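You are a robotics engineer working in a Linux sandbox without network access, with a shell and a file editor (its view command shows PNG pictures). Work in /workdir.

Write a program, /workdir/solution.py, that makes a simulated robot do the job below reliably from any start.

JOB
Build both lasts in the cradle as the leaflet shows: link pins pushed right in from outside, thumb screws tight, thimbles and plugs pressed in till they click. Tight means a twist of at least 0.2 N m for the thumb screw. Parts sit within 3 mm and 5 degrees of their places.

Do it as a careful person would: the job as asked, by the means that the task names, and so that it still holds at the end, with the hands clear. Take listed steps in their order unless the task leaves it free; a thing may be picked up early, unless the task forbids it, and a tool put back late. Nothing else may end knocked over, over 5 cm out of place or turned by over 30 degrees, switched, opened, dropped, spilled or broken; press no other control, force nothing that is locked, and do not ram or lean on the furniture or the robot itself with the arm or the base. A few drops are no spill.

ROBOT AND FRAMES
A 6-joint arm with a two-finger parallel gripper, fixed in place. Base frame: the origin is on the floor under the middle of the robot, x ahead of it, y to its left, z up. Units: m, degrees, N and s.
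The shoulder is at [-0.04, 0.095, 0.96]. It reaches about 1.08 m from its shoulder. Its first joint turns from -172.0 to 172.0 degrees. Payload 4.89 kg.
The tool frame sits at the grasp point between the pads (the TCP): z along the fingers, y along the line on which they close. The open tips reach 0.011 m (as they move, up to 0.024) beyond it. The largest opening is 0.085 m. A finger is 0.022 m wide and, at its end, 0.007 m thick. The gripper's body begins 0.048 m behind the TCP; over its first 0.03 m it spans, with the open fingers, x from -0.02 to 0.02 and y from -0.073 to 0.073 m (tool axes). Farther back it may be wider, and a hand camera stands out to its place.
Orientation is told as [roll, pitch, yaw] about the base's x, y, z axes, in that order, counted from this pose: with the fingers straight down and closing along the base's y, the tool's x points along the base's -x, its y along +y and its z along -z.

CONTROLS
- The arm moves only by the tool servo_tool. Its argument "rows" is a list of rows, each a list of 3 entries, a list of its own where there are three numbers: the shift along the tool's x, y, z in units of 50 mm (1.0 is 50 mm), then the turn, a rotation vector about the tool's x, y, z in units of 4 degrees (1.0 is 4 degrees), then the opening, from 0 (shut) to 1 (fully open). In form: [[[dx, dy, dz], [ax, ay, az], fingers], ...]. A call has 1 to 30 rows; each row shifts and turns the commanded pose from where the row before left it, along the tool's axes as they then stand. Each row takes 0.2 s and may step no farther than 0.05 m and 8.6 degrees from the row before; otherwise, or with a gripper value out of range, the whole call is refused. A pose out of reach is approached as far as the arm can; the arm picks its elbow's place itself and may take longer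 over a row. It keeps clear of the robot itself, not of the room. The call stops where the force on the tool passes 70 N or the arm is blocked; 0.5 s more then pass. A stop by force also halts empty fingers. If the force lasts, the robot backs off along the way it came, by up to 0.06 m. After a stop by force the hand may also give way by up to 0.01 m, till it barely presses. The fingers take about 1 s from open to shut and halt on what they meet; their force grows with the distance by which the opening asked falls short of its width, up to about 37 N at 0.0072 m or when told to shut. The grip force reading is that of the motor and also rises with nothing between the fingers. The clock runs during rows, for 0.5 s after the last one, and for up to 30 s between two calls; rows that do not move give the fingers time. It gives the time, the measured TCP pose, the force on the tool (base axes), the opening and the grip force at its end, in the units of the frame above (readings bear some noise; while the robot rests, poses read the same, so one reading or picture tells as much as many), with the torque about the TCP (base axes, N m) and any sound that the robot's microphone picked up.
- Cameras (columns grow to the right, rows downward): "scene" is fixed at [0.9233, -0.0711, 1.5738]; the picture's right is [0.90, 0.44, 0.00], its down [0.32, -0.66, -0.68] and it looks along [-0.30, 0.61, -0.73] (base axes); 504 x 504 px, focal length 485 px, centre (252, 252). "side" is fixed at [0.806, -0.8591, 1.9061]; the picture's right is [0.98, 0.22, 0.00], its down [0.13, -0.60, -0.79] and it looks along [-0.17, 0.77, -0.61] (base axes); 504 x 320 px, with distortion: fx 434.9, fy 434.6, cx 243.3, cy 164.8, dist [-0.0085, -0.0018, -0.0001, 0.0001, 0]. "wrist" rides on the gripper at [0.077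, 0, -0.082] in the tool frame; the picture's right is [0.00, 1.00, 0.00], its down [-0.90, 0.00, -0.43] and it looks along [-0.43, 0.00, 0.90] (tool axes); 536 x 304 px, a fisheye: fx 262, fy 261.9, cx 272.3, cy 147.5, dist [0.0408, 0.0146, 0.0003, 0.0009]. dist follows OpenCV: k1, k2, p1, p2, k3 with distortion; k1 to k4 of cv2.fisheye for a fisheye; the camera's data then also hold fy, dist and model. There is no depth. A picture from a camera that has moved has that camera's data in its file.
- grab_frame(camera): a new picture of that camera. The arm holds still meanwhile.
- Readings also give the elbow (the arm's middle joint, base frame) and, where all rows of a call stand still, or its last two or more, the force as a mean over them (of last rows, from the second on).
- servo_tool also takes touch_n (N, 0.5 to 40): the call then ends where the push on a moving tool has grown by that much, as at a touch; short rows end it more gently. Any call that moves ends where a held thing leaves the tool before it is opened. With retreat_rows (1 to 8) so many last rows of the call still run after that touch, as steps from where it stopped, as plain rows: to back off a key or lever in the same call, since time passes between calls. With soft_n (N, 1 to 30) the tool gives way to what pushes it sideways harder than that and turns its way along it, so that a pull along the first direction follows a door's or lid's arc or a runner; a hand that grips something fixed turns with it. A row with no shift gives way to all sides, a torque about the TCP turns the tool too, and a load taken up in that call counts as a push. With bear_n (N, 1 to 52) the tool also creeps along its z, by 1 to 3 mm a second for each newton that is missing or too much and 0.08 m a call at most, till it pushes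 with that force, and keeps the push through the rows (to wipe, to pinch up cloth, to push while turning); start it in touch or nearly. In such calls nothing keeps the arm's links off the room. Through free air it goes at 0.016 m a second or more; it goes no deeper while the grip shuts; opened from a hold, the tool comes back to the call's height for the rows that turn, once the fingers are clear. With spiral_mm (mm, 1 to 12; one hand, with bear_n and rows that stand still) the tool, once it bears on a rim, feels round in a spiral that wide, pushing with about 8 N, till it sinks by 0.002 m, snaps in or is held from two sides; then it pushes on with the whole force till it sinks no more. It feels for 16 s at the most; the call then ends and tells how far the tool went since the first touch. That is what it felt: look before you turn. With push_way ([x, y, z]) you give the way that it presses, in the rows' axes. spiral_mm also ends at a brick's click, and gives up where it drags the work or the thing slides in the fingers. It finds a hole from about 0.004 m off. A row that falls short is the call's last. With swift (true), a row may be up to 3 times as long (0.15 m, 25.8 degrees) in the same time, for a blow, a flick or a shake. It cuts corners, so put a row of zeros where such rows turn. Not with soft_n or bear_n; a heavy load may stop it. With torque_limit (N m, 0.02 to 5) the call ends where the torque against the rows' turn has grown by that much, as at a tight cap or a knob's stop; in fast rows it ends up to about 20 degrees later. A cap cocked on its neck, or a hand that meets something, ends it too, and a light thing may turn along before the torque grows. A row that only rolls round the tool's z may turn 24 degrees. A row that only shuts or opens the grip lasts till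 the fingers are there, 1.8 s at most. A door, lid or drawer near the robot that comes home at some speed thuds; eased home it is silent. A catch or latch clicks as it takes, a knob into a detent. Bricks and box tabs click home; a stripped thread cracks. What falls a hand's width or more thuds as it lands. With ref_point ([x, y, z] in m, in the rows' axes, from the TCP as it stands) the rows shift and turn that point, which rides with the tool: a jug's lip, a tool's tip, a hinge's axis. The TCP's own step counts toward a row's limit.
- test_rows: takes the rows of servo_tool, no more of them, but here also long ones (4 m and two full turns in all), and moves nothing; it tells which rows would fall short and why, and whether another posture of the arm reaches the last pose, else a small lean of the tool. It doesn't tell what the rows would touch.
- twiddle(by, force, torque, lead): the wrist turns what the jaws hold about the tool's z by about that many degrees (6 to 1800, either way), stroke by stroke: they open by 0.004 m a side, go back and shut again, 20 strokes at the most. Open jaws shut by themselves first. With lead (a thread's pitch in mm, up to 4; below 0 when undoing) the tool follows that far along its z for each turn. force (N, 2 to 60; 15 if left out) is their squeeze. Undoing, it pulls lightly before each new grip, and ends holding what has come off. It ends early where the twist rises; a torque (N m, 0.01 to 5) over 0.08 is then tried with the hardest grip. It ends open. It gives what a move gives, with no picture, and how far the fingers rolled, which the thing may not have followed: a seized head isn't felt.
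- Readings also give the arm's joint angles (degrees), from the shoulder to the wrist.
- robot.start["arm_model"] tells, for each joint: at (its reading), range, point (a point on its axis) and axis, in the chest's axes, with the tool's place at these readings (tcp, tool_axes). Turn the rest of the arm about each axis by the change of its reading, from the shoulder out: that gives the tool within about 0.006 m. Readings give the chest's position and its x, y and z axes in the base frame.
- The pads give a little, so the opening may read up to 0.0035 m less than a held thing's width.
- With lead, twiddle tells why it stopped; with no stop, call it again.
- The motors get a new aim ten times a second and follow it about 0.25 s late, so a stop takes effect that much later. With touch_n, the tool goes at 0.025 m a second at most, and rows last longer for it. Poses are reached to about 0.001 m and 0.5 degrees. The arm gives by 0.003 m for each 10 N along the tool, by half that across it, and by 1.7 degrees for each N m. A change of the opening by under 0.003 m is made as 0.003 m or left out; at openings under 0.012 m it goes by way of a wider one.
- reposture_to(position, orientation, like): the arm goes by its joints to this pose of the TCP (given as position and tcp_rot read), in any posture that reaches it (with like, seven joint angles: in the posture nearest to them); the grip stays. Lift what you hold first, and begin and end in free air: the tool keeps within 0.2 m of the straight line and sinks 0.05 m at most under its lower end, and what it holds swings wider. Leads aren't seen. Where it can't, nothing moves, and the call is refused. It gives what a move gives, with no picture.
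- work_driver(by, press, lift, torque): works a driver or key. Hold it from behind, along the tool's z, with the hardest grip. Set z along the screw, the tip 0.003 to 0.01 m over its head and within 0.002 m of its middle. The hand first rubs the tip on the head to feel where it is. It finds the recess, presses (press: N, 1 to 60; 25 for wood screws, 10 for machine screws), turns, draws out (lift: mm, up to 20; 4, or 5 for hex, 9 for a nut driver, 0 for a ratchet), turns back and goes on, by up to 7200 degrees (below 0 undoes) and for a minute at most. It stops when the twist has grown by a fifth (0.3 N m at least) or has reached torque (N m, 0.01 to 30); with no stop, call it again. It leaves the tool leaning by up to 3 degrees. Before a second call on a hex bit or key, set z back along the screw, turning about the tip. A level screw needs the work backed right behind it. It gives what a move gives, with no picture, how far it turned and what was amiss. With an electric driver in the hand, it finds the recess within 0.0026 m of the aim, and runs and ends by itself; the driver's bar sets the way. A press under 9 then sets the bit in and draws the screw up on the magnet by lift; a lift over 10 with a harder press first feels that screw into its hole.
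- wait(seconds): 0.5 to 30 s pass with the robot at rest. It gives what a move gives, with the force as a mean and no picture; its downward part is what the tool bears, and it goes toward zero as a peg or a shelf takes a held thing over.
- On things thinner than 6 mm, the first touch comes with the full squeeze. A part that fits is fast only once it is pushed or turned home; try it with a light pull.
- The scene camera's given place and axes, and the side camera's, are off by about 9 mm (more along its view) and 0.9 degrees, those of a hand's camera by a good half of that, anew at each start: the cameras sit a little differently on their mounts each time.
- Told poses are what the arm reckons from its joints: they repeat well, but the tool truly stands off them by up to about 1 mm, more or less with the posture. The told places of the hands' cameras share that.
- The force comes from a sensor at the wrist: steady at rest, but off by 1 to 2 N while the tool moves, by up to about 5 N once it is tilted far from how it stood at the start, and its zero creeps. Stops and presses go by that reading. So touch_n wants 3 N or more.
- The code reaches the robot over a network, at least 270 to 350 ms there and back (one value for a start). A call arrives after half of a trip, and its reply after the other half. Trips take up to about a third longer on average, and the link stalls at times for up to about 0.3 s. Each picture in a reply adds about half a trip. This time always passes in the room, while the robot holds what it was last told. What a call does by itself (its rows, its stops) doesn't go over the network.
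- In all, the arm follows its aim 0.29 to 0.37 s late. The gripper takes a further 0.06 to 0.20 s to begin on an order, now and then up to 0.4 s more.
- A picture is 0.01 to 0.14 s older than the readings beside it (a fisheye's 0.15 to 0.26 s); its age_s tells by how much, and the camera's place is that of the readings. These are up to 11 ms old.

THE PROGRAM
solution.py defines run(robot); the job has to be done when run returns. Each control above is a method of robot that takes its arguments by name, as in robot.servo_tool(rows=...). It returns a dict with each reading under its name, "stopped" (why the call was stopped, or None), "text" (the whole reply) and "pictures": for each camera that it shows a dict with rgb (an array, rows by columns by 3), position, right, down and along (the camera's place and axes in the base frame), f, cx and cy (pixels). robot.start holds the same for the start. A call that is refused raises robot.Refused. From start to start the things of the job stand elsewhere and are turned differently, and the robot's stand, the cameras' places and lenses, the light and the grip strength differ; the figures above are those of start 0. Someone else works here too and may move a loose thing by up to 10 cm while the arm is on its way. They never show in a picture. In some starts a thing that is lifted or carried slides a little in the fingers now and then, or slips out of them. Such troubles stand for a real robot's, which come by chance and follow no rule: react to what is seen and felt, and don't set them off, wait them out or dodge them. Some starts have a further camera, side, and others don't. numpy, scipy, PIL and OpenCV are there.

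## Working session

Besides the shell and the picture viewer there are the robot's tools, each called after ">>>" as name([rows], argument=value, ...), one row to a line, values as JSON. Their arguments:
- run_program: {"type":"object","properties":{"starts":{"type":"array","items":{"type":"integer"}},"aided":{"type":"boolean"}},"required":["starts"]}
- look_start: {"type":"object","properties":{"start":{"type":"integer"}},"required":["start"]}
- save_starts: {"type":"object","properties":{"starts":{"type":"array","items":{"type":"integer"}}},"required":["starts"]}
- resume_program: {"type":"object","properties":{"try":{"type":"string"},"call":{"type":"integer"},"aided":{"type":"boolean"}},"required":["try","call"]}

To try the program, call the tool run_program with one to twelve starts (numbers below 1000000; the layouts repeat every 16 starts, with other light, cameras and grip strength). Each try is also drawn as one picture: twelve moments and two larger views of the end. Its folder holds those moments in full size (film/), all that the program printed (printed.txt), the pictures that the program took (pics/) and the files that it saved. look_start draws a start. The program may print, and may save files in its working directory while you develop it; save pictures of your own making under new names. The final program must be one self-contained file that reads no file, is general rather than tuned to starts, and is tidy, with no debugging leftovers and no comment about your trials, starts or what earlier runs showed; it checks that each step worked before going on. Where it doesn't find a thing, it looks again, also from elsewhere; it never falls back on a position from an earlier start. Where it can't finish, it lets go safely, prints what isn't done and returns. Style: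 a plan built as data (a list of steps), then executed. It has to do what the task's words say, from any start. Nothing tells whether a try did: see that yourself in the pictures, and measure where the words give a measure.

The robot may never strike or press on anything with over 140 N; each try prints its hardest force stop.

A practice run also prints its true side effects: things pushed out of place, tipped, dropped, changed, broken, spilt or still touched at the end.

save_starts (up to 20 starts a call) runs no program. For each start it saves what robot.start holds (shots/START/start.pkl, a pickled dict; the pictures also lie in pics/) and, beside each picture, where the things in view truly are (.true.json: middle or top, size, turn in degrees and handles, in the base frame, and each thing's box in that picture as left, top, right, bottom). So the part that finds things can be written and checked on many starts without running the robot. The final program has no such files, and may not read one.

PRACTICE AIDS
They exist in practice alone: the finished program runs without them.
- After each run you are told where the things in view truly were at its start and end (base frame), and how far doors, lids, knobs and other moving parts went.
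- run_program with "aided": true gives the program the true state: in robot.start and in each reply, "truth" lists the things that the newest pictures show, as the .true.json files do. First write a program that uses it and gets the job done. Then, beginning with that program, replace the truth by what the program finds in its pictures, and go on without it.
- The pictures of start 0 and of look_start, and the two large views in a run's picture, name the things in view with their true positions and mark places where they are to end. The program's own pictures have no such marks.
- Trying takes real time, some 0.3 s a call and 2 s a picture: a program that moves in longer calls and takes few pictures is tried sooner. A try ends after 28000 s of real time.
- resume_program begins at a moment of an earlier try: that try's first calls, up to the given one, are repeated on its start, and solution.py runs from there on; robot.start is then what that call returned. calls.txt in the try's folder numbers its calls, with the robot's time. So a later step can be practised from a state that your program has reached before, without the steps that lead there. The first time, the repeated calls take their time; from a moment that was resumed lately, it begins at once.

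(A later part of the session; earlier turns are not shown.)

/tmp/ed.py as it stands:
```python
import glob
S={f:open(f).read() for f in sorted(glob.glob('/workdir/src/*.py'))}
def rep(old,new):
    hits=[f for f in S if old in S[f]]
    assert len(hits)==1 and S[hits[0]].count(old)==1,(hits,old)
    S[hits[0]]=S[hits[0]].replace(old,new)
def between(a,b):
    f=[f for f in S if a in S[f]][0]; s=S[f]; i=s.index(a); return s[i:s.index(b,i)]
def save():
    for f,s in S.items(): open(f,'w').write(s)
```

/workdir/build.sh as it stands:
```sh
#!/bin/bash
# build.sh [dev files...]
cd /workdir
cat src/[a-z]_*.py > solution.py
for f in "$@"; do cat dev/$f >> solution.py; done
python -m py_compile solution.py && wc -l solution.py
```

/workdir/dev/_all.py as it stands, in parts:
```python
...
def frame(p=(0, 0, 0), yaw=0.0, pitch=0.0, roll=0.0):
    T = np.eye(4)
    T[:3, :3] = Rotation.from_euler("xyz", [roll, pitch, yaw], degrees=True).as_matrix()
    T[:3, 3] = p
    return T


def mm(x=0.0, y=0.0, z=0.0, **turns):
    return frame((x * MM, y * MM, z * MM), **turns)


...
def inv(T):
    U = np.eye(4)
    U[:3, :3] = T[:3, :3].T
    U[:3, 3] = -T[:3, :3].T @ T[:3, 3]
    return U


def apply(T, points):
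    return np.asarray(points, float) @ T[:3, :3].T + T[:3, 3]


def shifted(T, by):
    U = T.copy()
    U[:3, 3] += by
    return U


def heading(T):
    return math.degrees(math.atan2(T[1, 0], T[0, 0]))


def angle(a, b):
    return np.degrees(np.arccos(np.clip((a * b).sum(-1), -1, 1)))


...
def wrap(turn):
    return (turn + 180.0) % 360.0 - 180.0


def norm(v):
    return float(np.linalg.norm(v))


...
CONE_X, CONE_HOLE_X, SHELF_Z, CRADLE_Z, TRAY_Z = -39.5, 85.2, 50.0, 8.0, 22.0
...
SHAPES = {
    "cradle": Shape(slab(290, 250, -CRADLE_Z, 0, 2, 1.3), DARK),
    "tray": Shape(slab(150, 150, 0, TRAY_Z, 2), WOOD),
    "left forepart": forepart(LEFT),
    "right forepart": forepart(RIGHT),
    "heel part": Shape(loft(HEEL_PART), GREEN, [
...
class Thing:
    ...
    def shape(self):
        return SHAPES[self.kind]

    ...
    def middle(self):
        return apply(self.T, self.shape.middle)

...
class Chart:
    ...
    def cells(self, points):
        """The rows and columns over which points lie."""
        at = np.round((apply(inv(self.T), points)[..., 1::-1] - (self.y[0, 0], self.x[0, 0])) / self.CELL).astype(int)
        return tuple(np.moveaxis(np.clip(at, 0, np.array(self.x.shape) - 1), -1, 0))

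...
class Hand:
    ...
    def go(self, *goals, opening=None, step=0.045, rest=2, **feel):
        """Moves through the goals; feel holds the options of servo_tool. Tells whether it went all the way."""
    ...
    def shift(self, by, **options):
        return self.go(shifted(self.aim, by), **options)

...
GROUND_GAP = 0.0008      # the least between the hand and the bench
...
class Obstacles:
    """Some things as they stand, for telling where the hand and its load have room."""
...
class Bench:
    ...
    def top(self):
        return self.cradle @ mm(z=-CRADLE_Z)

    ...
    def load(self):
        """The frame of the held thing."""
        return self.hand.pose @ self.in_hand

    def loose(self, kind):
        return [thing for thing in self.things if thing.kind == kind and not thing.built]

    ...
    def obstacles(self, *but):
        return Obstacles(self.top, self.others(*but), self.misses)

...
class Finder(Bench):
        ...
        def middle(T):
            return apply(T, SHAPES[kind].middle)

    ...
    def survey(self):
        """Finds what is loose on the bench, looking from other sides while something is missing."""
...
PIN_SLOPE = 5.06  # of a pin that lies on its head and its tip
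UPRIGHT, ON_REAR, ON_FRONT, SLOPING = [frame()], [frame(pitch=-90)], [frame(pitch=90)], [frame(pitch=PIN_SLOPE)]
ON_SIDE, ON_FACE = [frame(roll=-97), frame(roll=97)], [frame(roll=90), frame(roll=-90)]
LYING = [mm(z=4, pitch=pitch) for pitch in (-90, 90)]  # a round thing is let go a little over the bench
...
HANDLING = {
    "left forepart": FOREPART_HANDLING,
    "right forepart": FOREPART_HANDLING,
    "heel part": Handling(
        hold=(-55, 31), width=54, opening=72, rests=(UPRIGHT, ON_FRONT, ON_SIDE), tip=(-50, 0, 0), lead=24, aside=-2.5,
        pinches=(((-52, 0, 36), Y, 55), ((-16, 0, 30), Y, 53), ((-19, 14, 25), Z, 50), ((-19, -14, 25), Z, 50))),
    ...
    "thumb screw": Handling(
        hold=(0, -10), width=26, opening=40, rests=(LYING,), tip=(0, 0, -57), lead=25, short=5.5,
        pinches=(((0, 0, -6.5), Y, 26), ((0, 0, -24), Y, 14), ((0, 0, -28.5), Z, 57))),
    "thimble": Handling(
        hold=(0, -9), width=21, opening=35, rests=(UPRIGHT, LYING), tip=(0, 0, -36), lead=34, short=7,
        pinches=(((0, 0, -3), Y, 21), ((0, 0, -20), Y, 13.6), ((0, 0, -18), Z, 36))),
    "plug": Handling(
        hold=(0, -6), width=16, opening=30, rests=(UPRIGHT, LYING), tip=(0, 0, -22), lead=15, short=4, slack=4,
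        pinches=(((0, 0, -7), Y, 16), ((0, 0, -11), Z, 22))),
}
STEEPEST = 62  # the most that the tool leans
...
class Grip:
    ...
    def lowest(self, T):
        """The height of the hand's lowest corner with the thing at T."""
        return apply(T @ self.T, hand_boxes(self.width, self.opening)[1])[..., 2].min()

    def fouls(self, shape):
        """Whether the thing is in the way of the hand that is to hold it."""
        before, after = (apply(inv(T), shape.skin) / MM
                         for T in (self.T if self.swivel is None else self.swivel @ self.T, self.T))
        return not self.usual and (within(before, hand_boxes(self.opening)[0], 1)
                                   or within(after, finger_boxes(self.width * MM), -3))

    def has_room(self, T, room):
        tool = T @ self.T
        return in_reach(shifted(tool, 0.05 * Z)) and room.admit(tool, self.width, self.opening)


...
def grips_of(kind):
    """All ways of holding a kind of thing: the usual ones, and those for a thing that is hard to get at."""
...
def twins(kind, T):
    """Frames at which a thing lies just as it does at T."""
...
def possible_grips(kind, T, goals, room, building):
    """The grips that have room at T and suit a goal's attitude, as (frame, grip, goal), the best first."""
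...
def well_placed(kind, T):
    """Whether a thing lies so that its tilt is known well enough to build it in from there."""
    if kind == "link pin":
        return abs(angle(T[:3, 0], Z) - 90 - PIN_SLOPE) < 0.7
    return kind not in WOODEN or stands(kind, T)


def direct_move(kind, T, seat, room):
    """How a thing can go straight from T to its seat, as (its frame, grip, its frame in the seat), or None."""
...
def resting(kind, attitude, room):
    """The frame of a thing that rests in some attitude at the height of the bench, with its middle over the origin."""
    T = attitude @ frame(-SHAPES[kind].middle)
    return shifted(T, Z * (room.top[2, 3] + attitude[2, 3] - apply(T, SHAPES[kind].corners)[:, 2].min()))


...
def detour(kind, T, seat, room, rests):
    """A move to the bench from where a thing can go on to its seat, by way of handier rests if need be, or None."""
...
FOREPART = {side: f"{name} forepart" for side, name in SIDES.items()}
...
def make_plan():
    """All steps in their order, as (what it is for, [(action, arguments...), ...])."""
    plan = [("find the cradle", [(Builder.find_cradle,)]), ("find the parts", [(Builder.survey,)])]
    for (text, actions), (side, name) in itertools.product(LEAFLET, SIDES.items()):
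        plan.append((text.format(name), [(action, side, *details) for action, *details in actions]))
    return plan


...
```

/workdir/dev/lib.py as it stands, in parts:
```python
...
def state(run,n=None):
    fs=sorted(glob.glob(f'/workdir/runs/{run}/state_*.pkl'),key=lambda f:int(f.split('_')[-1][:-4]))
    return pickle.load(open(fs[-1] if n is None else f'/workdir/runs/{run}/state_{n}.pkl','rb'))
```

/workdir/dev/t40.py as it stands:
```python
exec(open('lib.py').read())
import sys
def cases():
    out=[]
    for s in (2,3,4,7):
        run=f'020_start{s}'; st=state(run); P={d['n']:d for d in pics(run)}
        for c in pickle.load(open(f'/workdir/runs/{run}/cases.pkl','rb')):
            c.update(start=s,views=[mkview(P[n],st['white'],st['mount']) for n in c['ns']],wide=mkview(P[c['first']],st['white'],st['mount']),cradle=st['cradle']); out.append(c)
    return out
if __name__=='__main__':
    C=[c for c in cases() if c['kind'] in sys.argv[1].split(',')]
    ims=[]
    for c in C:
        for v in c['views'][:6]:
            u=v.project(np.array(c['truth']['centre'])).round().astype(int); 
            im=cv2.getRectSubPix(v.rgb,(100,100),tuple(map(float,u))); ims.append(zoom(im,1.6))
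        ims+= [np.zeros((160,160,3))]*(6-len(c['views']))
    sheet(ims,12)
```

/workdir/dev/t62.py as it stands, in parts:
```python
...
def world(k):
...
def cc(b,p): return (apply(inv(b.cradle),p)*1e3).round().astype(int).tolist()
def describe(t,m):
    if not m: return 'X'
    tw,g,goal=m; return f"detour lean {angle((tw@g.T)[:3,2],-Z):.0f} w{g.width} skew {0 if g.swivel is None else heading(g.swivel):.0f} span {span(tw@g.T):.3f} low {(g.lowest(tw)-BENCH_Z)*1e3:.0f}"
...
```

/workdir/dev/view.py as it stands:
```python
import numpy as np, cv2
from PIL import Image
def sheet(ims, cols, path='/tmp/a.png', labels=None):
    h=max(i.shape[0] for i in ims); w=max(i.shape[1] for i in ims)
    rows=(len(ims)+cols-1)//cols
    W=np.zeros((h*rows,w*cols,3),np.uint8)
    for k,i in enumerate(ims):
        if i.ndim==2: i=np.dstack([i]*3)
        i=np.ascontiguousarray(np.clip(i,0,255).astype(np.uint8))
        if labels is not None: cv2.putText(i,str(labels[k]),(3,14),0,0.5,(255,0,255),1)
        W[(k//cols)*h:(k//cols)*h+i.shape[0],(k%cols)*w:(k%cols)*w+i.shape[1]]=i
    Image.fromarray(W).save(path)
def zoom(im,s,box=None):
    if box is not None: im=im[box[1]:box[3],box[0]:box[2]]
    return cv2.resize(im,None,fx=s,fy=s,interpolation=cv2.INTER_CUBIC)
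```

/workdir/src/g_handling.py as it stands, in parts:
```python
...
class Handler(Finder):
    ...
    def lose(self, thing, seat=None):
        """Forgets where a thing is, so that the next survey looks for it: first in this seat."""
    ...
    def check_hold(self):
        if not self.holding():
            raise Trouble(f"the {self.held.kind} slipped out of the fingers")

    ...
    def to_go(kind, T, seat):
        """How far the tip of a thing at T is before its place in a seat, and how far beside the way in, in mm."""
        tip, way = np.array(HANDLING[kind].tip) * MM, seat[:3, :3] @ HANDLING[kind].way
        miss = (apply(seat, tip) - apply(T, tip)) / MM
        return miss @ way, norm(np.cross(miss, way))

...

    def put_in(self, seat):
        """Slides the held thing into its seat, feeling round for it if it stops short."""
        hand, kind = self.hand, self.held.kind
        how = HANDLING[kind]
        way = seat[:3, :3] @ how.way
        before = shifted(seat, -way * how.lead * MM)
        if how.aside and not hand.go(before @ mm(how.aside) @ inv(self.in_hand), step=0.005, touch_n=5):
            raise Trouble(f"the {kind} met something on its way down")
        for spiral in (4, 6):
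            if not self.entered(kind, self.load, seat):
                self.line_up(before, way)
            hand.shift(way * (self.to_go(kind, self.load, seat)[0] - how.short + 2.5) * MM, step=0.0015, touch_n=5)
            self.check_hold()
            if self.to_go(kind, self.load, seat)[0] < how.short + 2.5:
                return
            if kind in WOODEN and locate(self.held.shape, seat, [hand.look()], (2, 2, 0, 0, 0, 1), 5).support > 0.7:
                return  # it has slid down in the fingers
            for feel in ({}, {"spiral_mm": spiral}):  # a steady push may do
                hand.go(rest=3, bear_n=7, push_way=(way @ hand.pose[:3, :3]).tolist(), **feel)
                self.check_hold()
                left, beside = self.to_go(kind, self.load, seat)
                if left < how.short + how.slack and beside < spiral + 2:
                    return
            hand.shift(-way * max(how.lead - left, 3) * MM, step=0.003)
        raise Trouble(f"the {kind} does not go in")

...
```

View /workdir/runs/032_start40/film.png

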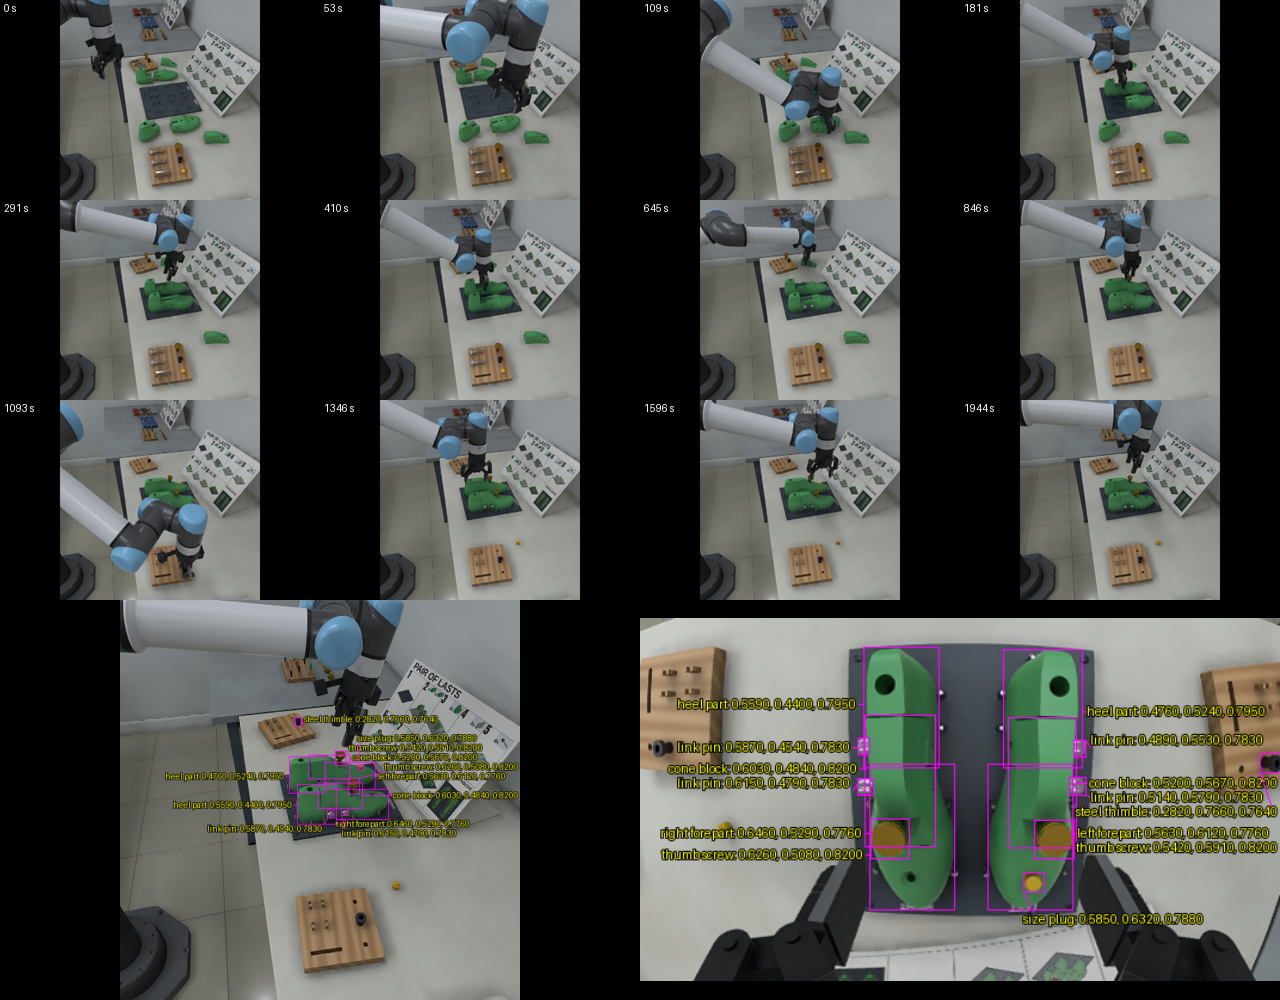

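```bash
cd /workdir && sed -n 75,200p src/f_grips.py; grep -n "plug" src/b_shapes.py; cat dev/t64.py
```

```text
        return not self.usual and (within(before, hand_boxes(self.opening)[0], 1)
                                   or within(after, finger_boxes(self.width * MM), -3))

    def has_room(self, T, room):
        tool = T @ self.T
        return in_reach(shifted(tool, 0.05 * Z)) and room.admit(tool, self.width, self.opening)


def from_above(x, z, width, pitch=0):
    """The tool's frame with the lowest corner of its finger tips at x and z, in mm."""
    corner = 11 * abs(math.sin(math.radians(pitch)))
    return mm(x, 0, z + corner, pitch=pitch) @ FINGERS_DOWN @ frame((0, 0, -tip_reach(width * MM)))


@functools.cache
def grips_of(kind):
    """All ways of holding a kind of thing: the usual ones, and those for a thing that is hard to get at."""
    how, wooden = HANDLING[kind], kind in WOODEN
    (x, z), ups = how.hold, (0, 7) if wooden else (0, 3, 4.5) if kind == "link pin" else (0,)
    grips = [Grip(from_above(x, z + up, how.width, pitch), how.width, how.opening, abs(pitch) + up - 100, True, True)
             for pitch in (0, -8, 8, -16) for up in ups]
    depths, sides = ((14, 7), (0, 6, -6)) if wooden else ((9, 6, 3.5, 1.2), (0, 5, -5, 9.5, -9.5))
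    for rank, (point, closing, width) in enumerate(how.pinches):
        opening, tip = min(width + (16 if wooden else 11), FULL_OPENING / MM), tip_reach(width * MM) / MM
        shifts = [(mm(side, 0, depth - tip, yaw=flip), 1.5 * (depths[0] - depth) + abs(side))
                  for depth, side, flip in itertools.product(depths, sides, (0, 180))]
        builds = rank == 0 and ROUND.get(kind) is Z
        frames = [mm(*point) @ spin(90 * np.cross(Y, closing)) @ frame(pitch=pitch) for pitch in np.arange(0, 360, 7.5)]
        plain = [Grip(T @ U, width, opening, cost + 15 * min(rank, 2), builds=builds)
                 for T in frames for U, cost in shifts]
        grips += plain
        for skew in (12, -12, 24, -24, 36, -36) if wooden and closing is Y else ():
            swivel = mm(*point, yaw=skew) @ inv(mm(*point))
            grips += [Grip(grip.T, width, FULL_OPENING / MM, grip.cost + 2 * abs(skew), swivel=swivel)
                      for grip in plain if grip.T[2, 2] < -0.45]
    return grips


def twins(kind, T):
    """Frames at which a thing lies just as it does at T."""
    if kind not in ROUND:
        return [T, T @ frame(yaw=180)] if kind == "link plate" else [T]
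    axis, level = ROUND[kind], np.cross(Z, T[:3, :3] @ ROUND[kind]) @ T[:3, :3]
    if norm(level) > 0.15:
        T = T @ spin(axis * math.degrees(math.atan2(np.cross(Y, level) @ axis, Y @ level)))
    return [T @ spin(axis * turn) for turn in (0, 180, 30, -30, 150, -150, 60, -60, 120, -120, 90, -90)]


def possible_grips(kind, T, goals, room, building):
    """The grips that have room at T and suit a goal's attitude, as (frame, grip, goal), the best first."""
    upright = stands(kind, T)
    grips = [grip for grip in grips_of(kind) if (grip.builds or not building) and (upright or grip.swivel is None)]
    axes, costs = np.array([grip.T[:3, :3] for grip in grips]), np.array([grip.cost for grip in grips])
    ways = []
    for (rank, twin), goal in itertools.product(enumerate(twins(kind, T)), goals):
        early, late = (angle(axes[:, :, 2] @ U[:3, :3].T, -Z) for U in (twin, goal))
        slope = abs(90 - angle(axes[:, :, 1] @ twin[:3, :3].T, Z))
        total = costs + (early ** 2 + late ** 2) / 100 + slope + 2 * rank
        usable = (np.maximum(early, late) < STEEPEST) & (slope < 46)
        ways += [(total[k], twin, grips[k], goal) for k in np.flatnonzero(usable)]
    for _, twin, grip, goal in sorted(ways, key=lambda way: way[0]):
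        twin = twin if grip.swivel is None else twin @ grip.swivel
        if (min(grip.lowest(twin), grip.lowest(goal)) > room.top[2, 3] + GROUND_GAP
                and grip.has_room(twin, room) and not grip.fouls(SHAPES[kind])):
            yield twin, grip, goal


def stands(kind, T):
    """Whether a wooden part stands upright on the bench."""
    return kind in WOODEN and angle(T[:3, 2], Z) < 1 and abs(T[2, 3] - BENCH_Z) < 3.5 * MM


def well_placed(kind, T):
    """Whether a thing lies so that its tilt is known well enough to build it in from there."""
    if kind == "link pin":
        return abs(angle(T[:3, 0], Z) - 90 - PIN_SLOPE) < 0.7
    return kind not in WOODEN or stands(kind, T)


def direct_move(kind, T, seat, room):
    """How a thing can go straight from T to its seat, as (its frame, grip, its frame in the seat), or None."""
    short = HANDLING[kind].short * MM * Z
    for twin, grip, _ in itertools.islice(possible_grips(kind, T, [seat], room, True), 150):
        for goal in twins(kind, seat) if ROUND.get(kind) is Z else [seat]:
            if in_reach(shifted(goal @ grip.T, 0.05 * Z)) if grip.usual else grip.has_room(shifted(goal, short), room):
                return twin, grip, goal
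    return None


def resting(kind, attitude, room):
    """The frame of a thing that rests in some attitude at the height of the bench, with its middle over the origin."""
    T = attitude @ frame(-SHAPES[kind].middle)
    return shifted(T, Z * (room.top[2, 3] + attitude[2, 3] - apply(T, SHAPES[kind].corners)[:, 2].min()))


def free_spots(kind, T, rest, room):
    """Frames at which a thing that rests so would be clear of all else, the handiest first."""
    shape, chart = SHAPES[kind], room.chart
    taken = (room.relief > 0) | (chart.x < -0.21) | (abs(chart.y) > 0.47)
    space = cv2.distanceTransform(np.uint8(~taken), cv2.DIST_L2, 5) * chart.CELL
    chosen = (space > 0.02) & (chart.x < 0.11) & (np.indices(space.shape) % 4 == 0).all(0)
    places = chart.points(0)[chosen] * (1, 1, 0)
    distances = np.linalg.norm(places - apply(T, shape.middle) * (1, 1, 0), axis=1)
    costs = distances - 2.5 * np.minimum(space[chosen], shape.radius + 0.05)
    turns = sorted((frame(yaw=heading(chart.T) + yaw) @ rest for yaw in range(0, 360, 30)),
                   key=lambda U: norm(offset(T, U)[3:]))
    for place in places[costs.argsort()]:
        for spot in (shifted(U, place) for U in turns):
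            if space[chart.cells(apply(spot, shape.skin))].min() > 0.008:
                yield spot


def detour(kind, T, seat, room, rests):
    """A move to the bench from where a thing can go on to its seat, by way of handier rests if need be, or None."""
    for level, attitudes in enumerate(rests):
        goals = [resting(kind, attitude, room) for attitude in attitudes]
        for twin, grip, rest in itertools.islice(possible_grips(kind, T, goals, room, False), 0, 25, 4):
            spots = itertools.islice(free_spots(kind, twin, rest, room), 600)
            for spot in itertools.islice((spot for spot in spots if grip.has_room(spot, room)), 0, 40, 3):
                if (seat is None or well_placed(kind, spot) and direct_move(kind, spot, seat, room)
                        or detour(kind, spot, seat, room, rests[:level])):
                    return twin, grip, spot
    return None


212:    "plug": Shape(turned([(-22, 4), (-12.1, 4), (-12, 8), (-1, 8), (0, 7)]), YELLOW),
221:ROUND = {"link pin": X, "thumb screw": Z, "thimble": Z, "plug": Z}
232:           ("thimble", mm(45, -2, 42)), ("plug", mm(45, -47, 34))]
exec(open('t62.py').read().split("if __name__")[0])
from scipy.spatial import cKDTree
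rng=np.random.default_rng(int(sys.argv[1])); res=Counter()
for trial in range(int(sys.argv[2])):
    k=rng.integers(16); b=world(k); steps=[(a[0][1],FOREPART[a[0][1]] if a[0][2]=='forepart' else a[0][2],(a[0][3:] or [None])[0]) for _,a in make_plan()[2:14]]
    i=rng.choice([0,1,2,3,10,11])
    for side,kind,host in steps[:i+1]:
        seat=b.seat(kind,side,host); t=max(b.loose(kind),key=lambda t:side*t.middle@b.cradle[:3,1])
        if (side,kind,host)==steps[i]: break
        t.T=seat; t.built=True; t.side=side; t.tray=None
    tree=cKDTree(np.vstack([apply(o.T,o.shape.skin)[:,:2] for o in b.others(t)])); home=cc(b,t.middle)
    for _ in range(200):
        a=rng.uniform(0,6.283); U=shifted(t.T@frame(t.shape.middle,rng.uniform(-15,15))@frame(-t.shape.middle),rng.uniform(.04,.1)*np.array([math.cos(a),math.sin(a),0])); q=apply(U,t.shape.skin); l=apply(inv(b.cradle),q)
        if tree.query(q[:,:2])[0].min()>.01 and l[:,0].min()>-.233 and not ((l[:,0]>.17)&(abs(l[:,1])<.22)).any() and l[:,0].max()<.28: break
    else: continue
    t.T=U; room=b.obstacles(t); t0=time.time()
    m='D' if direct_move(kind,t.T,seat,room) else describe(t,detour(kind,t.T,seat,room,HANDLING[kind].rests))
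    res[kind[-5:],m[0]]+=1
    if m=='X' or 'skew 0' not in m and m!='D': print(k,kind,home,cc(b,t.middle),round(wrap(heading(t.T)-45)),f'r={norm(t.middle-(-.04,.095,.96)):.3f}',m,f'{time.time()-t0:.0f}s',flush=True)
print(sorted(res.items()))
```

```bash
cd /workdir/dev && sed -n 1,40p t62.py && cat > t70.py <<'EOF'
exec(open('lib.py').read())
s=state('032_start40',312); C=pickle.load(open('../runs/032_start40/cases.pkl','rb'))[0]
things=[Thing(k,T) for k,T in C['things']]; top=s['cradle']@mm(z=-CRADLE_Z); room=Obstacles(top,things,[]); T=C['T']
print(T, top[2,3])
for level,att in enumerate(HANDLING['plug'].rests):
    goals=[resting('plug',a,room) for a in att]
    g=list(itertools.islice(possible_grips('plug',T,goals,room,False),0,25)); print(level,len(g))
    for twin,grip,rest in g[:6]: print('  ',grip.width,grip.cost,angle((twin@grip.T)[:3,2],-Z).round(),angle((rest@grip.T)[:3,2],-Z).round())
# why not
grips=grips_of('plug'); n=Counter()
for twin in twins('plug',T):
  for goal in goals:
    for grip in grips:
        e,l=(angle((U@grip.T)[:3,2],-Z) for U in (twin,goal)); sl=abs(90-angle((twin@grip.T)[:3,1],Z))
        if max(e,l)>=STEEPEST or sl>=46: continue
        n[grip.lowest(twin)>top[2,3]+GROUND_GAP, grip.lowest(goal)>top[2,3]+GROUND_GAP, grip.has_room(twin,room), not grip.fouls(SHAPES['plug'])]+=1
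print(n)
EOF
python t70.py
```

```text
exec(open('lib.py').read())
import json,sys
R=frame(yaw=45); CR=pickle.load(open('cradles.pkl','rb'))
class H: pass
def world(k):
    c=np.array([*[(832,25),(732,75),(782,-75),(782,25),(782,75),(782,75),(682,125),(782,25),(782,-25),(732,-25),(782,-25),(832,25),(732,25),(782,-75),(732,125),(782,75)][k],748.])
    b=Builder(H()); b.cradle=R@frame(c*MM); b.things=[Thing("cradle", b.cradle)] + [Thing("peg", b.cradle @ mm(x, y)) for x, y in PEGS]
    tr=json.load(open(glob.glob(f'../shots/{k}/pics/*scene.true.json')[0]))['things']
    for t in tr:
        if t['name'] in WOODEN:
            T=frame((*t['centre'][:2],BENCH_Z),t['yaw'])@frame(-SHAPES[t['name']].middle*(1,1,0)); b.things.append(Thing(t['name'],T))
        if t['name']=='link plate':
            T=frame((*t['centre'][:2],BENCH_Z),t['yaw'])@frame(yaw=0)
            best=None
            for turn in (0,90,180,270):
                U=T@frame(yaw=turn)@mm(30.3,49); 
                d=min(norm((apply(U,(.045,.045,0))-q['centre'])[:2]) for q in tr if q['name']=='thumb screw')
                if best is None or d<best[0]: best=(d,U)
            tray=Thing('tray',best[1]); b.things += [tray] + [Thing(kind, tray.T @ U, tray, U) for kind, U in IN_TRAY + TRAY_FITTINGS]
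    return b
def cc(b,p): return (apply(inv(b.cradle),p)*1e3).round().astype(int).tolist()
def describe(t,m):
    if not m: return 'X'
    tw,g,goal=m; return f"detour lean {angle((tw@g.T)[:3,2],-Z):.0f} w{g.width} skew {0 if g.swivel is None else heading(g.swivel):.0f} span {span(tw@g.T):.3f} low {(g.lowest(tw)-BENCH_Z)*1e3:.0f}"
def plan(b,verbose=True):
    out=[]
    for text,actions in make_plan()[2:20]:
        _,side,kind,*host=actions[0]; kind=FOREPART[side] if kind=='forepart' else kind
        seat=b.seat(kind,side,host[0] if host else None)
        if not b.loose(kind): out.append((text,'absent')); continue
        t=max(b.loose(kind),key=lambda t:side*t.middle@b.cradle[:3,1]); room=b.obstacles(t)
        d=direct_move(kind,t.T,seat,room)
        if not d: out.append((text,cc(b,t.middle),round(heading(t.T)-45),describe(t,detour(kind,t.T,seat,room,HANDLING[kind].rests))))
        elif d[1].cost>-100 and verbose: out.append((text,cc(b,t.middle),d[1].cost,round(span(d[0]@d[1].T),3)))
        t.T=seat; t.built=True; t.side=side; t.tray=None
    return out
if __name__=='__main__':
    for k in range(16):
        b=world(k); print(k,cc(b,(0,0,0))[:2],dict(b.missing()),plan(b))
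[[ 1.    0.    0.03  0.82]
 [ 0.   -1.    0.03  0.35]
 [ 0.03 -0.03 -1.    0.74]
 [ 0.    0.    0.    1.  ]] 0.7401923132586546
0 0
1 0
Counter({(np.False_, np.False_, False, True): 2156, (np.False_, np.True_, False, True): 1984, (np.True_, np.False_, False, True): 278, (np.True_, np.False_, True, True): 222})
```

```bash
cd /workdir/dev && cat t47.py | head -40; sed -n 195,240p ../src/b_shapes.py
```

```text
exec(open('t40.py').read().split("if __name__")[0])
import os
NAMES={'thimble':'steel thimble','plug':'size plug'}
def gather(pat='.'):
    out=[]; rng=np.random.default_rng(0)
    for c in cases() if re.match(pat,'20/') or pat.startswith('20') else ():
        things=[Thing(k,T) for k,T,_ in c['things']]+[Thing('peg',c['cradle']@mm(x,y)) for x,y in PEGS]
        out.append(dict(tag=f"20/{c['start']}",kind=c['kind'],point=np.array(c['truth']['centre'])+rng.normal(0,.004,3),things=things,views=c['views'],hints=[],truth=[c['truth']],cradle=c['cradle']))
    for run in sorted(os.path.basename(f) for f in glob.glob('../runs/023_*') if re.match(pat,'23/'+f.split('start')[1]+'/')):
        P=pics(run); n0=0; seen=set(); prev=''; st=state(run)
        for l in open(f'../runs/{run}/log.txt'):
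            if l.startswith('== STEP'): s=state(run,int(l.split('[')[1].split(']')[0])); side=1 if 'left' in l else -1
            if 'picture' in l: last=int(l.split()[-1])
            if l.startswith('  guess') and not prev.startswith('  guess'):
                kind=l.split('guess ')[1].split(' near')[0]; p=np.array(eval(l.split('near ')[1].split(' views')[0]))
                key=(kind,s['index'],tuple(p//25))
                if key not in seen:
                    seen.add(key); th=[Thing(d['kind'],d['T'],built=d['built']) for d in s['things']]
                    th.remove(max([t for t in th if t.kind==kind and not t.built],key=lambda t:side*t.middle@s['cradle'][:3,1]))
                    out.append(dict(tag=f"23/{run[9:]}/{P[last]['n']}",kind=kind,point=apply(s['cradle'],p*MM),things=th,views=[mkview(d,st['white'],st['mount']) for d in P[last-5:last+1]],hints=[],truth=P[last]['truth'],cradle=s['cradle']))
            prev=l
    for f in sorted(glob.glob('../runs/*/cases.pkl')):
        run=f.split('/')[2]
        if run<'024' or not re.match('/'.join(pat.split('/')[:2]),f'{run[1:3]}/{run[9:]}/'): continue
        P=pics(run); st=state(run); seen=set()
        for c in pickle.load(open(f,'rb')):
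            key=(c['kind'],tuple(c['point']//0.025))
            if key in seen: continue
            seen.add(key)
            out.append(dict(tag=f"{run[1:3]}/{run[9:]}/{c['last']}",kind=c['kind'],point=c['point'],things=[Thing(*t) for t in c['things']],hints=c['hints'],truth=c['truth'],cradle=st['cradle'],views=[mkview(d,st['white'],st['mount']) for d in P if c['first']<d['n']<=c['last']]))
    return out
def exam(c):
    f=Finder(None); f.cradle=c['cradle']; f.views_of=lambda p:c['views']
    if not any(t.kind=='pin support' for t in c['things']):
        c['things']+=[Thing(k,t.T@U,t,U) for t in c['things'] if t.kind=='tray' for k,U in TRAY_FITTINGS]
    for t in c['things']:
        for tr in c['things']:
            if tr.kind=='tray':
                for k,U in IN_TRAY:
                    if k==t.kind and norm(offset(tr.T@U,t.T))<1: t.tray,t.in_tray=tr,U
SHAPES = {
    "cradle": Shape(slab(290, 250, -CRADLE_Z, 0, 2, 1.3), DARK),
    "tray": Shape(slab(150, 150, 0, TRAY_Z, 2), WOOD),
    "left forepart": forepart(LEFT),
    "right forepart": forepart(RIGHT),
    "heel part": Shape(loft(HEEL_PART), GREEN, [
        slot(-29.3), hole((THIMBLE_X, 0, 95), 7.2),
        hole((-PIN_X, 24.4, PIN_Z), 3.4, Y), hole((-PIN_X, -24.4, PIN_Z), 3.4, -Y)]),
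    "cone block": Shape(loft(CONE_BLOCK), GREEN, [hole((CONE_HOLE_X, 0, 15.9), 4.4)]),
    # The frame of a piece of hardware lies in the middle of its top, or of its head's end.
    "link plate": Shape(apply(frame((0, 0, -22), roll=90), slab(58, 44, -3, 3, 1.8)), STEEL,
                        [hole((x, y, -31), 3.0, Y * np.sign(y)) for x in (-PIN_X, PIN_X) for y in (-3, 3)]),
    "link pin": Shape(apply(frame(pitch=-90), turned(
        [(-61, 2.2), (-60, 2.75), (-13.1, 2.75), (-13, 6.3), (-12, 7), (-1, 7), (0, 6.3)])), STEEL),
    "thumb screw": Shape(turned(
        [(-57, 3.5), (-56, 4), (-35.1, 4), (-35, 7), (-13.1, 7), (-13, 13), (-0.7, 13), (0, 12.4)]), YELLOW),
    "thimble": Shape(turned([(-36, 6.8), (-6.1, 6.8), (-6, 10.5), (0, 10.5)]), STEEL),
    "plug": Shape(turned([(-22, 4), (-12.1, 4), (-12, 8), (-1, 8), (0, 7)]), YELLOW),
    # The fittings of the cradle and the trays.
    "peg": Shape(turned([(0, 4), (16, 4), (20, 2)], 8), STEEL),
    "pin support": Shape(slab(6, 16, TRAY_Z, 36, 0.5), WOOD),
    "tray slot": Shape(slab(59, 7, TRAY_Z - 1, TRAY_Z, 0.5), DARK),
    "tray hole": Shape(turned([(TRAY_Z - 1, 7), (TRAY_Z, 7)], 10), DARK),
}

WOODEN = ("left forepart", "right forepart", "heel part", "cone block")
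ROUND = {"link pin": X, "thumb screw": Z, "thimble": Z, "plug": Z}
FLAT = ("cradle", "tray")
OPEN_PADS = [(pad(side), mm(0, 42.6 * side, 11)) for side in (1, -1)]

PEGS = [(-93, 28), (-93, -28), (-93, 93), (-93, -93), (-61, 27.5), (-61, -27.5), (-61, 93.3), (-61, -93.3),
        (12.6, 21), (12.6, -21), (12.6, 99.2), (12.6, -99.2), (83, 16.6), (83, -16.6), (82.6, 96.8), (82.6, -96.8),
        (-128, 56.4), (-127.6, -64)]

# What each tray holds, and where.
IN_TRAY = [("link plate", mm(-30.3, -49, 54)), ("link pin", mm(-67.3, 1.5, 33.8)),
           ("link pin", mm(-67.3, 47.6, 33.8)), ("thumb screw", mm(45, 45, 62.3)),
           ("thimble", mm(45, -2, 42)), ("plug", mm(45, -47, 34))]
TRAY_FITTINGS = ([("tray slot", mm(-30.3, -49))] + [("tray hole", mm(45, y)) for y in (45, -2, -47)]
                 + [("pin support", mm(x, y)) for x in (-48.5, -22) for y in (1.5, 47.6)])

PARTS = Counter(WOODEN + ("heel part", "cone block") + 2 * tuple(kind for kind, _ in IN_TRAY))


@dataclass(eq=False)
class Thing:
```

```bash
cd /workdir/dev && cat > t71.py <<'EOF'
# planner on fallen hardware
exec(open('t62.py').read().split("if __name__")[0])
from scipy.spatial import cKDTree
rng=np.random.default_rng(int(sys.argv[1])); res=Counter()
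ATT={'plug':dict(down=frame(roll=180),side=frame(pitch=90),up=frame()),'thimble':dict(down=frame(roll=180),side=frame(pitch=82.9),up=frame()),
     'thumb screw':dict(down=frame(roll=180),side=frame(pitch=78.3)),'link pin':dict(head=frame(pitch=-90),side=frame(pitch=PIN_SLOPE)),'link plate':dict(face=frame(roll=90),edge=frame(),end=frame(pitch=90))}
only=sys.argv[3:] 
opts=[(k,a) for k in ATT for a in ATT[k] if not only or f'{k[-4:]}/{a}' in only]
for trial in range(int(sys.argv[2])):
    kind0,att=opts[trial%len(opts)]
    k=rng.integers(16); b=world(k); steps=[(a[0][1],FOREPART[a[0][1]] if a[0][2]=='forepart' else a[0][2],(a[0][3:] or [None])[0]) for _,a in make_plan()[2:20]]
    i=rng.choice([j for j,s in enumerate(steps) if s[1]==kind0])
    for side,kind,host in steps[:i+1]:
        seat=b.seat(kind,side,host); t=max(b.loose(kind),key=lambda t:side*t.middle@b.cradle[:3,1])
        if (side,kind,host)==steps[i]: break
        t.T=seat; t.built=True; t.side=side; t.tray=None
    t.tray=None; room=b.obstacles(t); home=t.middle
    for _ in range(500):
        f=rng.uniform(.1,.9); p=home*f+(1-f)*seat[:3,3]+rng.normal(0,.05,3); p[2]=0
        U=shifted(resting(kind,frame(yaw=rng.uniform(0,360))@ATT[kind][att],room),p); q=apply(U,t.shape.skin); l=apply(inv(b.cradle),q)
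        hs=cv2.dilate(room.heights,np.ones((3,3)))[room.chart.cells(q)]
        if l[:,0].min()<-.233 or l[:,0].max()>.17: continue
        if hs.max()==0: on='bench'; break
        if abs(hs-.008).max()<.001 and (abs(l[:,0])<.14).all() and (abs(l[:,1])<.12).all(): on='cradle'; U=shifted(U,.008*Z); break
    else: continue
    t.T=U; t0=time.time()
    m='D' if well_placed(kind,U) and direct_move(kind,t.T,seat,room) else describe(t,detour(kind,t.T,seat,room,HANDLING[kind].rests))
    res[kind[-5:],att,m[0]]+=1
    if m=='X' or only: print(k,kind,att,on,cc(b,t.middle),round(wrap(heading(t.T)-45)),f'r={norm(t.middle-(-.04,.095,.96)):.3f}',m,f'{time.time()-t0:.0f}s',flush=True)
for r in sorted(res.items()): print(r)
EOF
(timeout 560 python t71.py 1 130 > /tmp/a1.txt & timeout 560 python t71.py 2 130 > /tmp/a2.txt; wait); cat /tmp/a1.txt /tmp/a2.txt
```

```text
11 plug down bench [80, 225, 3] -19 r=0.911 X 1s
(('imble', 'down', 'd'), 10)
(('imble', 'side', 'D'), 10)
(('imble', 'up', 'D'), 10)
(('k pin', 'head', 'd'), 10)
(('k pin', 'side', 'D'), 9)
(('k pin', 'side', 'd'), 1)
(('plate', 'edge', 'D'), 10)
(('plate', 'end', 'd'), 10)
(('plate', 'face', 'd'), 10)
(('plug', 'down', 'X'), 1)
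(('plug', 'down', 'd'), 9)
(('plug', 'side', 'd'), 10)
(('plug', 'up', 'D'), 10)
(('screw', 'down', 'd'), 10)
(('screw', 'side', 'D'), 9)
(('screw', 'side', 'd'), 1)
11 plug down bench [97, -233, 3] 124 r=0.964 X 2s
14 thimble down cradle [-65, 3, 18] -27 r=0.658 X 10s
11 plug down bench [11, 151, 3] 105 r=0.834 X 0s
13 plug down bench [-17, -382, 3] 160 r=0.936 X 0s
8 thimble down cradle [-96, -5, 18] 36 r=0.687 X 8s
(('imble', 'down', 'X'), 2)
(('imble', 'down', 'd'), 8)
(('imble', 'side', 'D'), 8)
(('imble', 'side', 'd'), 2)
(('imble', 'up', 'D'), 10)
(('k pin', 'head', 'd'), 10)
(('k pin', 'side', 'D'), 8)
(('k pin', 'side', 'd'), 2)
(('plate', 'edge', 'D'), 10)
(('plate', 'end', 'd'), 10)
(('plate', 'face', 'd'), 10)
(('plug', 'down', 'X'), 3)
(('plug', 'down', 'd'), 7)
(('plug', 'side', 'd'), 10)
(('plug', 'up', 'D'), 10)
(('screw', 'down', 'd'), 10)
(('screw', 'side', 'D'), 8)
(('screw', 'side', 'd'), 2)
```

```bash
cd /workdir && python - <<'EOF'
exec(open('/tmp/ed.py').read())
rep('''ON_SIDE, ON_FACE = [frame(roll=-97), frame(roll=97)], [frame(roll=90), frame(roll=-90)]''',
    '''ON_SIDE, ON_FACE, ON_HEAD = [frame(roll=-97), frame(roll=97)], [frame(roll=90), frame(roll=-90)], [frame(roll=180)]''')
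rep("opening=40, rests=(LYING,),","opening=40, rests=(LYING, ON_HEAD),")
rep("opening=35, rests=(UPRIGHT, LYING),","opening=35, rests=(UPRIGHT, LYING, ON_HEAD),")
rep('''opening=30, rests=(UPRIGHT, LYING), tip=(0, 0, -22), lead=15, short=4, slack=4,
        pinches=(((0, 0, -7), Y, 16), ((0, 0, -11), Z, 22))),''','''opening=30, rests=(UPRIGHT, LYING, ON_HEAD), tip=(0, 0, -22), lead=15,
        short=4, slack=4, pinches=(((0, 0, -7), Y, 16), ((0, 0, -11), Z, 22), ((0, 0, -9.5), Y, 16))),''')
old=between('            for feel in ({}, {"spiral_mm": spiral})','            hand.shift(-way * max(how.lead - left, 3)')
rep(old,'''            for feel in ({}, {"spiral_mm": spiral}):
                left, beside = self.bear_on(seat, way, **feel)
                if left < how.short + how.slack and beside < spiral + 2:
                    return
''')
rep('''    def put_in(self, seat):''','''    def bear_on(self, seat, way, **feel):
        """Pushes the held thing along a way for as long as it yields, and tells how far it still has to go."""
        while True:
            before = self.to_go(self.held.kind, self.load, seat)[0]
            self.hand.go(rest=3, bear_n=7, push_way=(way @ self.hand.pose[:3, :3]).tolist(), **feel)
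            self.check_hold()
            left, beside = self.to_go(self.held.kind, self.load, seat)
            if feel or left > before - 1 or left < HANDLING[self.held.kind].short + 2.5:
                return left, beside

    def put_in(self, seat):''')
save()
EOF
awk 'length>120' src/*.py; cd dev; python t70.py | head -20; (timeout 500 python t71.py 3 40 plug/down mble/down > /tmp/a1.txt & timeout 500 python t71.py 4 40 plug/down crew/down > /tmp/a2.txt; wait); cat /tmp/a1.txt /tmp/a2.txt
```

```text
[[ 1.    0.    0.03  0.82]
 [ 0.   -1.    0.03  0.35]
 [ 0.03 -0.03 -1.    0.74]
 [ 0.    0.    0.    1.  ]] 0.7401923132586546
0 0
1 22
   16 41.7 32.0 60.0
   16 41.7 32.0 60.0
   16 46.7 54.0 38.0
   16 41.7 31.0 60.0
   16 46.7 54.0 38.0
   16 41.7 32.0 60.0
2 25
   16 8.25 2.0 0.0
   16 8.25 2.0 0.0
   16 8.25 6.0 8.0
   16 8.25 6.0 8.0
   16 8.25 2.0 0.0
   16 8.25 2.0 0.0
Counter({(np.False_, np.False_, False, True): 10024, (np.True_, np.True_, True, True): 3260, (np.False_, np.True_, False, True): 1706, (np.True_, np.True_, False, True): 1010})
12 plug down bench [-10, 173, 3] 96 r=0.722 detour lean 53 w16 skew 0 span 0.692 low 2 5s
14 thimble down bench [-135, -212, 10] 57 r=0.621 detour lean 38 w13.6 skew 0 span 0.383 low 3 2s
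5 plug down bench [-23, -243, 3] 62 r=0.795 detour lean 38 w16 skew 0 span 0.758 low 2 2s
2 thimble down bench [15, 380, 10] -34 r=0.812 detour lean 30 w13.6 skew 0 span 0.663 low 4 2s
4 plug down bench [-34, -184, 3] 30 r=0.767 detour lean 53 w16 skew 0 span 0.462 low 2 5s
9 thimble down bench [-16, -334, 10] 128 r=0.840 detour lean 45 w13.6 skew 0 span 0.505 low 8 2s
6 plug down bench [41, 233, 3] 157 r=0.762 detour lean 53 w16 skew 0 span 0.602 low 2 4s
6 thimble down bench [-20, 236, 10] -134 r=0.707 detour lean 53 w13.6 skew 0 span 0.471 low 2 1s
5 plug down bench [70, -198, 3] 32 r=0.868 detour lean 53 w16 skew 0 span 0.574 low 2 4s
10 thimble down bench [-160, -172, 10] -58 r=0.683 detour lean 60 w13.6 skew 0 span 0.715 low 6 1s
14 plug down bench [29, -189, 3] -160 r=0.769 detour lean 53 w16 skew 0 span 0.457 low 2 5s
10 thimble down bench [-105, 243, 10] 155 r=0.681 detour lean 60 w13.6 skew 0 span 0.788 low 6 1s
10 plug down bench [56, 230, 3] -126 r=0.834 detour lean 53 w16 skew 0 span 0.564 low 2 3s
7 thimble down bench [-54, 176, 10] 80 r=0.726 detour lean 60 w13.6 skew 0 span 0.777 low 6 0s
7 plug down bench [-41, 210, 3] -110 r=0.746 detour lean 53 w16 skew 0 span 0.487 low 2 3s
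11 thimble down bench [-5, 180, 10] 95 r=0.821 detour lean 45 w13.6 skew 0 span 0.774 low 8 0s
5 plug down bench [65, -141, 3] -165 r=0.850 detour lean 53 w16 skew 0 span 0.674 low 2 3s
2 thimble down bench [20, 216, 10] 56 r=0.791 detour lean 30 w13.6 skew 0 span 0.784 low 4 1s
5 plug down bench [81, 150, 3] 104 r=0.860 detour lean 53 w16 skew 0 span 0.793 low 2 4s
13 thimble down bench [-124, -235, 10] 149 r=0.767 detour lean 45 w13.6 skew 0 span 0.409 low 8 1s
5 plug down bench [45, 205, 3] 89 r=0.836 detour lean 53 w16 skew 0 span 0.742 low 2 2s
7 thimble down bench [-95, -169, 10] 115 r=0.720 detour lean 53 w13.6 skew 0 span 0.710 low 9 1s
1 plug down bench [91, -352, 3] -128 r=0.893 detour lean 53 w16 skew 0 span 0.577 low 2 2s
15 thimble down bench [-68, -249, 10] 152 r=0.755 detour lean 45 w13.6 skew 0 span 0.431 low 8 2s
2 plug down bench [-59, -282, 3] -122 r=0.846 detour lean 53 w16 skew 0 span 0.696 low 2 5s
9 thimble down bench [-21, 252, 10] -83 r=0.714 detour lean 38 w13.6 skew 0 span 0.669 low 9 2s
1 plug down bench [-58, 241, 3] 31 r=0.704 detour lean 53 w16 skew 0 span 0.456 low 2 5s
15 thimble down bench [-129, -290, 10] -148 r=0.717 detour lean 53 w13.6 skew 0 span 0.603 low 8 1s
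8 plug down bench [-9, -243, 3] -170 r=0.846 detour lean 53 w16 skew 0 span 0.509 low 2 3s
11 thimble down bench [-14, -176, 10] -73 r=0.841 detour lean 45 w13.6 skew 0 span 0.786 low 8 0s
14 plug down bench [133, 194, 3] 40 r=0.881 detour lean 52 w16 skew 0 span 0.766 low 2 3s
0 thimble down bench [-70, 242, 10] -89 r=0.770 detour lean 53 w13.6 skew 0 span 0.786 low 8 1s
8 plug down bench [52, 270, 3] 157 r=0.836 detour lean 53 w16 skew 0 span 0.631 low 2 3s
0 thimble down bench [-42, 203, 10] -166 r=0.789 detour lean 45 w13.6 skew 0 span 0.534 low 8 1s
2 plug down bench [59, 156, 3] 142 r=0.829 detour lean 53 w16 skew 0 span 0.604 low 2 3s
11 thimble down bench [-4, 157, 10] -176 r=0.819 detour lean 38 w13.6 skew 0 span 0.572 low 9 0s
1 plug down bench [50, -364, 3] -41 r=0.862 detour lean 53 w16 skew 0 span 0.531 low 2 2s
10 thimble down bench [-177, -259, 10] 74 r=0.711 detour lean 45 w13.6 skew 0 span 0.504 low 8 1s
13 plug down bench [-64, 151, 3] -29 r=0.711 detour lean 53 w16 skew 0 span 0.468 low 2 4s
14 thimble down bench [-22, -227, 10] -161 r=0.728 detour lean 38 w13.6 skew 0 span 0.727 low 9 2s
(('imble', 'down', 'd'), 20)
(('plug', 'down', 'd'), 20)
11 plug down bench [72, -271, 3] 91 r=0.953 detour lean 38 w16 skew 0 span 0.685 low 2 6s
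10 thumb screw down bench [-54, -253, 20] -56 r=0.807 detour lean 38 w26 skew 0 span 0.511 low 2 0s
9 plug down bench [30, -248, 3] -60 r=0.838 detour lean 53 w16 skew 0 span 0.756 low 2 5s
14 thumb screw down bench [-8, 186, 20] 165 r=0.743 detour lean 60 w26 skew 0 span 0.568 low 2 0s
1 plug down bench [-58, 195, 3] 33 r=0.691 detour lean 53 w16 skew 0 span 0.435 low 2 4s
12 thumb screw down bench [17, -270, 20] 16 r=0.810 detour lean 38 w26 skew 0 span 0.505 low 2 1s
15 plug down bench [-63, 223, 3] 90 r=0.740 detour lean 53 w16 skew 0 span 0.776 low 2 3s
4 thumb screw down bench [-9, 288, 20] 66 r=0.804 detour lean 38 w14 skew 0 span 0.613 low 18 1s
0 plug down bench [113, -193, 3] -13 r=0.966 detour lean 60 w16 skew 0 span 0.705 low 1 6s
0 thumb screw down bench [-25, -154, 20] 93 r=0.823 detour lean 60 w26 skew 0 span 0.752 low 2 1s
13 plug down bench [-23, 264, 3] 21 r=0.756 detour lean 53 w16 skew 0 span 0.484 low 2 3s
13 thumb screw down bench [-5, 225, 20] -109 r=0.765 detour lean 38 w26 skew 0 span 0.756 low 2 1s
11 plug down bench [-33, -198, 3] 169 r=0.833 detour lean 53 w16 skew 0 span 0.515 low 2 3s
14 thumb screw down bench [133, -223, 20] -56 r=0.870 detour lean 38 w26 skew 0 span 0.757 low 2 0s
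9 plug down bench [13, -186, 3] -121 r=0.797 detour lean 53 w16 skew 0 span 0.580 low 2 4s
5 thumb screw down bench [-70, 293, 20] 92 r=0.751 detour lean 53 w26 skew 0 span 0.597 low 3 0s
6 plug down bench [46, -157, 3] -90 r=0.731 detour lean 53 w16 skew 0 span 0.614 low 2 4s
10 thumb screw down bench [-164, -171, 20] -180 r=0.676 detour lean 53 w26 skew 0 span 0.723 low 1 0s
12 plug down bench [95, 230, 3] -38 r=0.831 detour lean 53 w16 skew 0 span 0.663 low 2 4s
10 thumb screw down bench [-96, -200, 20] 179 r=0.747 detour lean 53 w26 skew 0 span 0.798 low 1 0s
12 plug down bench [-42, 238, 3] 149 r=0.704 detour lean 52 w16 skew 0 span 0.537 low 2 4s
15 thumb screw down bench [-41, -201, 20] -77 r=0.761 detour lean 53 w26 skew 0 span 0.709 low 3 0s
12 plug down bench [56, -352, 3] -7 r=0.885 detour lean 53 w16 skew 0 span 0.532 low 2 2s
13 thumb screw down bench [-46, -219, 20] 5 r=0.821 detour lean 60 w26 skew 0 span 0.488 low 2 0s
5 plug down bench [49, -231, 3] -86 r=0.857 detour lean 53 w16 skew 0 span 0.773 low 2 3s
4 thumb screw down bench [29, -251, 20] 68 r=0.841 detour lean 53 w26 skew 0 span 0.655 low 1 0s
4 plug down bench [23, -251, 3] -32 r=0.839 detour lean 53 w16 skew 0 span 0.524 low 2 2s
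11 thumb screw down bench [78, 193, 20] -10 r=0.900 detour lean 30 w26 skew 0 span 0.695 low 2 1s
8 plug down bench [106, 212, 3] 100 r=0.879 detour lean 52 w16 skew 0 span 0.777 low 2 2s
0 thumb screw down bench [-77, 266, 20] -132 r=0.766 detour lean 30 w14 skew 0 span 0.564 low 13 0s
5 plug down bench [-21, -178, 3] -26 r=0.778 detour lean 53 w16 skew 0 span 0.472 low 2 3s
9 thumb screw down bench [27, 148, 20] -72 r=0.746 detour lean 60 w26 skew 0 span 0.641 low 2 1s
6 plug down bench [100, -227, 3] 128 r=0.797 detour lean 53 w16 skew 0 span 0.723 low 2 4s
9 thumb screw down bench [-57, -192, 20] 5 r=0.734 detour lean 53 w26 skew 0 span 0.392 low 1 0s
6 plug down bench [15, 277, 3] -75 r=0.756 detour lean 52 w16 skew 0 span 0.638 low 2 2s
0 thumb screw down bench [-57, 157, 20] 141 r=0.766 detour lean 60 w26 skew 0 span 0.596 low 2 0s
15 plug down bench [64, 189, 3] -165 r=0.850 detour lean 52 w16 skew 0 span 0.701 low 2 1s
2 thumb screw down bench [-19, 278, 20] 67 r=0.757 detour lean 38 w26 skew 0 span 0.557 low 2 0s
4 plug down bench [-63, -290, 3] -84 r=0.776 detour lean 53 w16 skew 0 span 0.552 low 2 3s
10 thumb screw down bench [-75, 247, 20] 41 r=0.706 detour lean 60 w26 skew 0 span 0.460 low 2 0s
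(('plug', 'down', 'd'), 20)
(('screw', 'down', 'd'), 20)
```

```bash
cd /workdir && cp runs/032_start40/state_312.pkl runs/032_start40/state_320.pkl && cat > dev/cfg.py <<'EOF'
RESUME=('032_start40',320); STOP=18
def BEFORE(b):
    b.hand.aim=b.hand.pose; b.hand.asked=0.03
    b.lose(b.loose('plug')[0]); b.lost_at=apply(b.cradle,(.07,-.207,.018)); b.survey()
EOF
./build.sh spy.py trace.py cfg.py
```

```text
2043 solution.py
```

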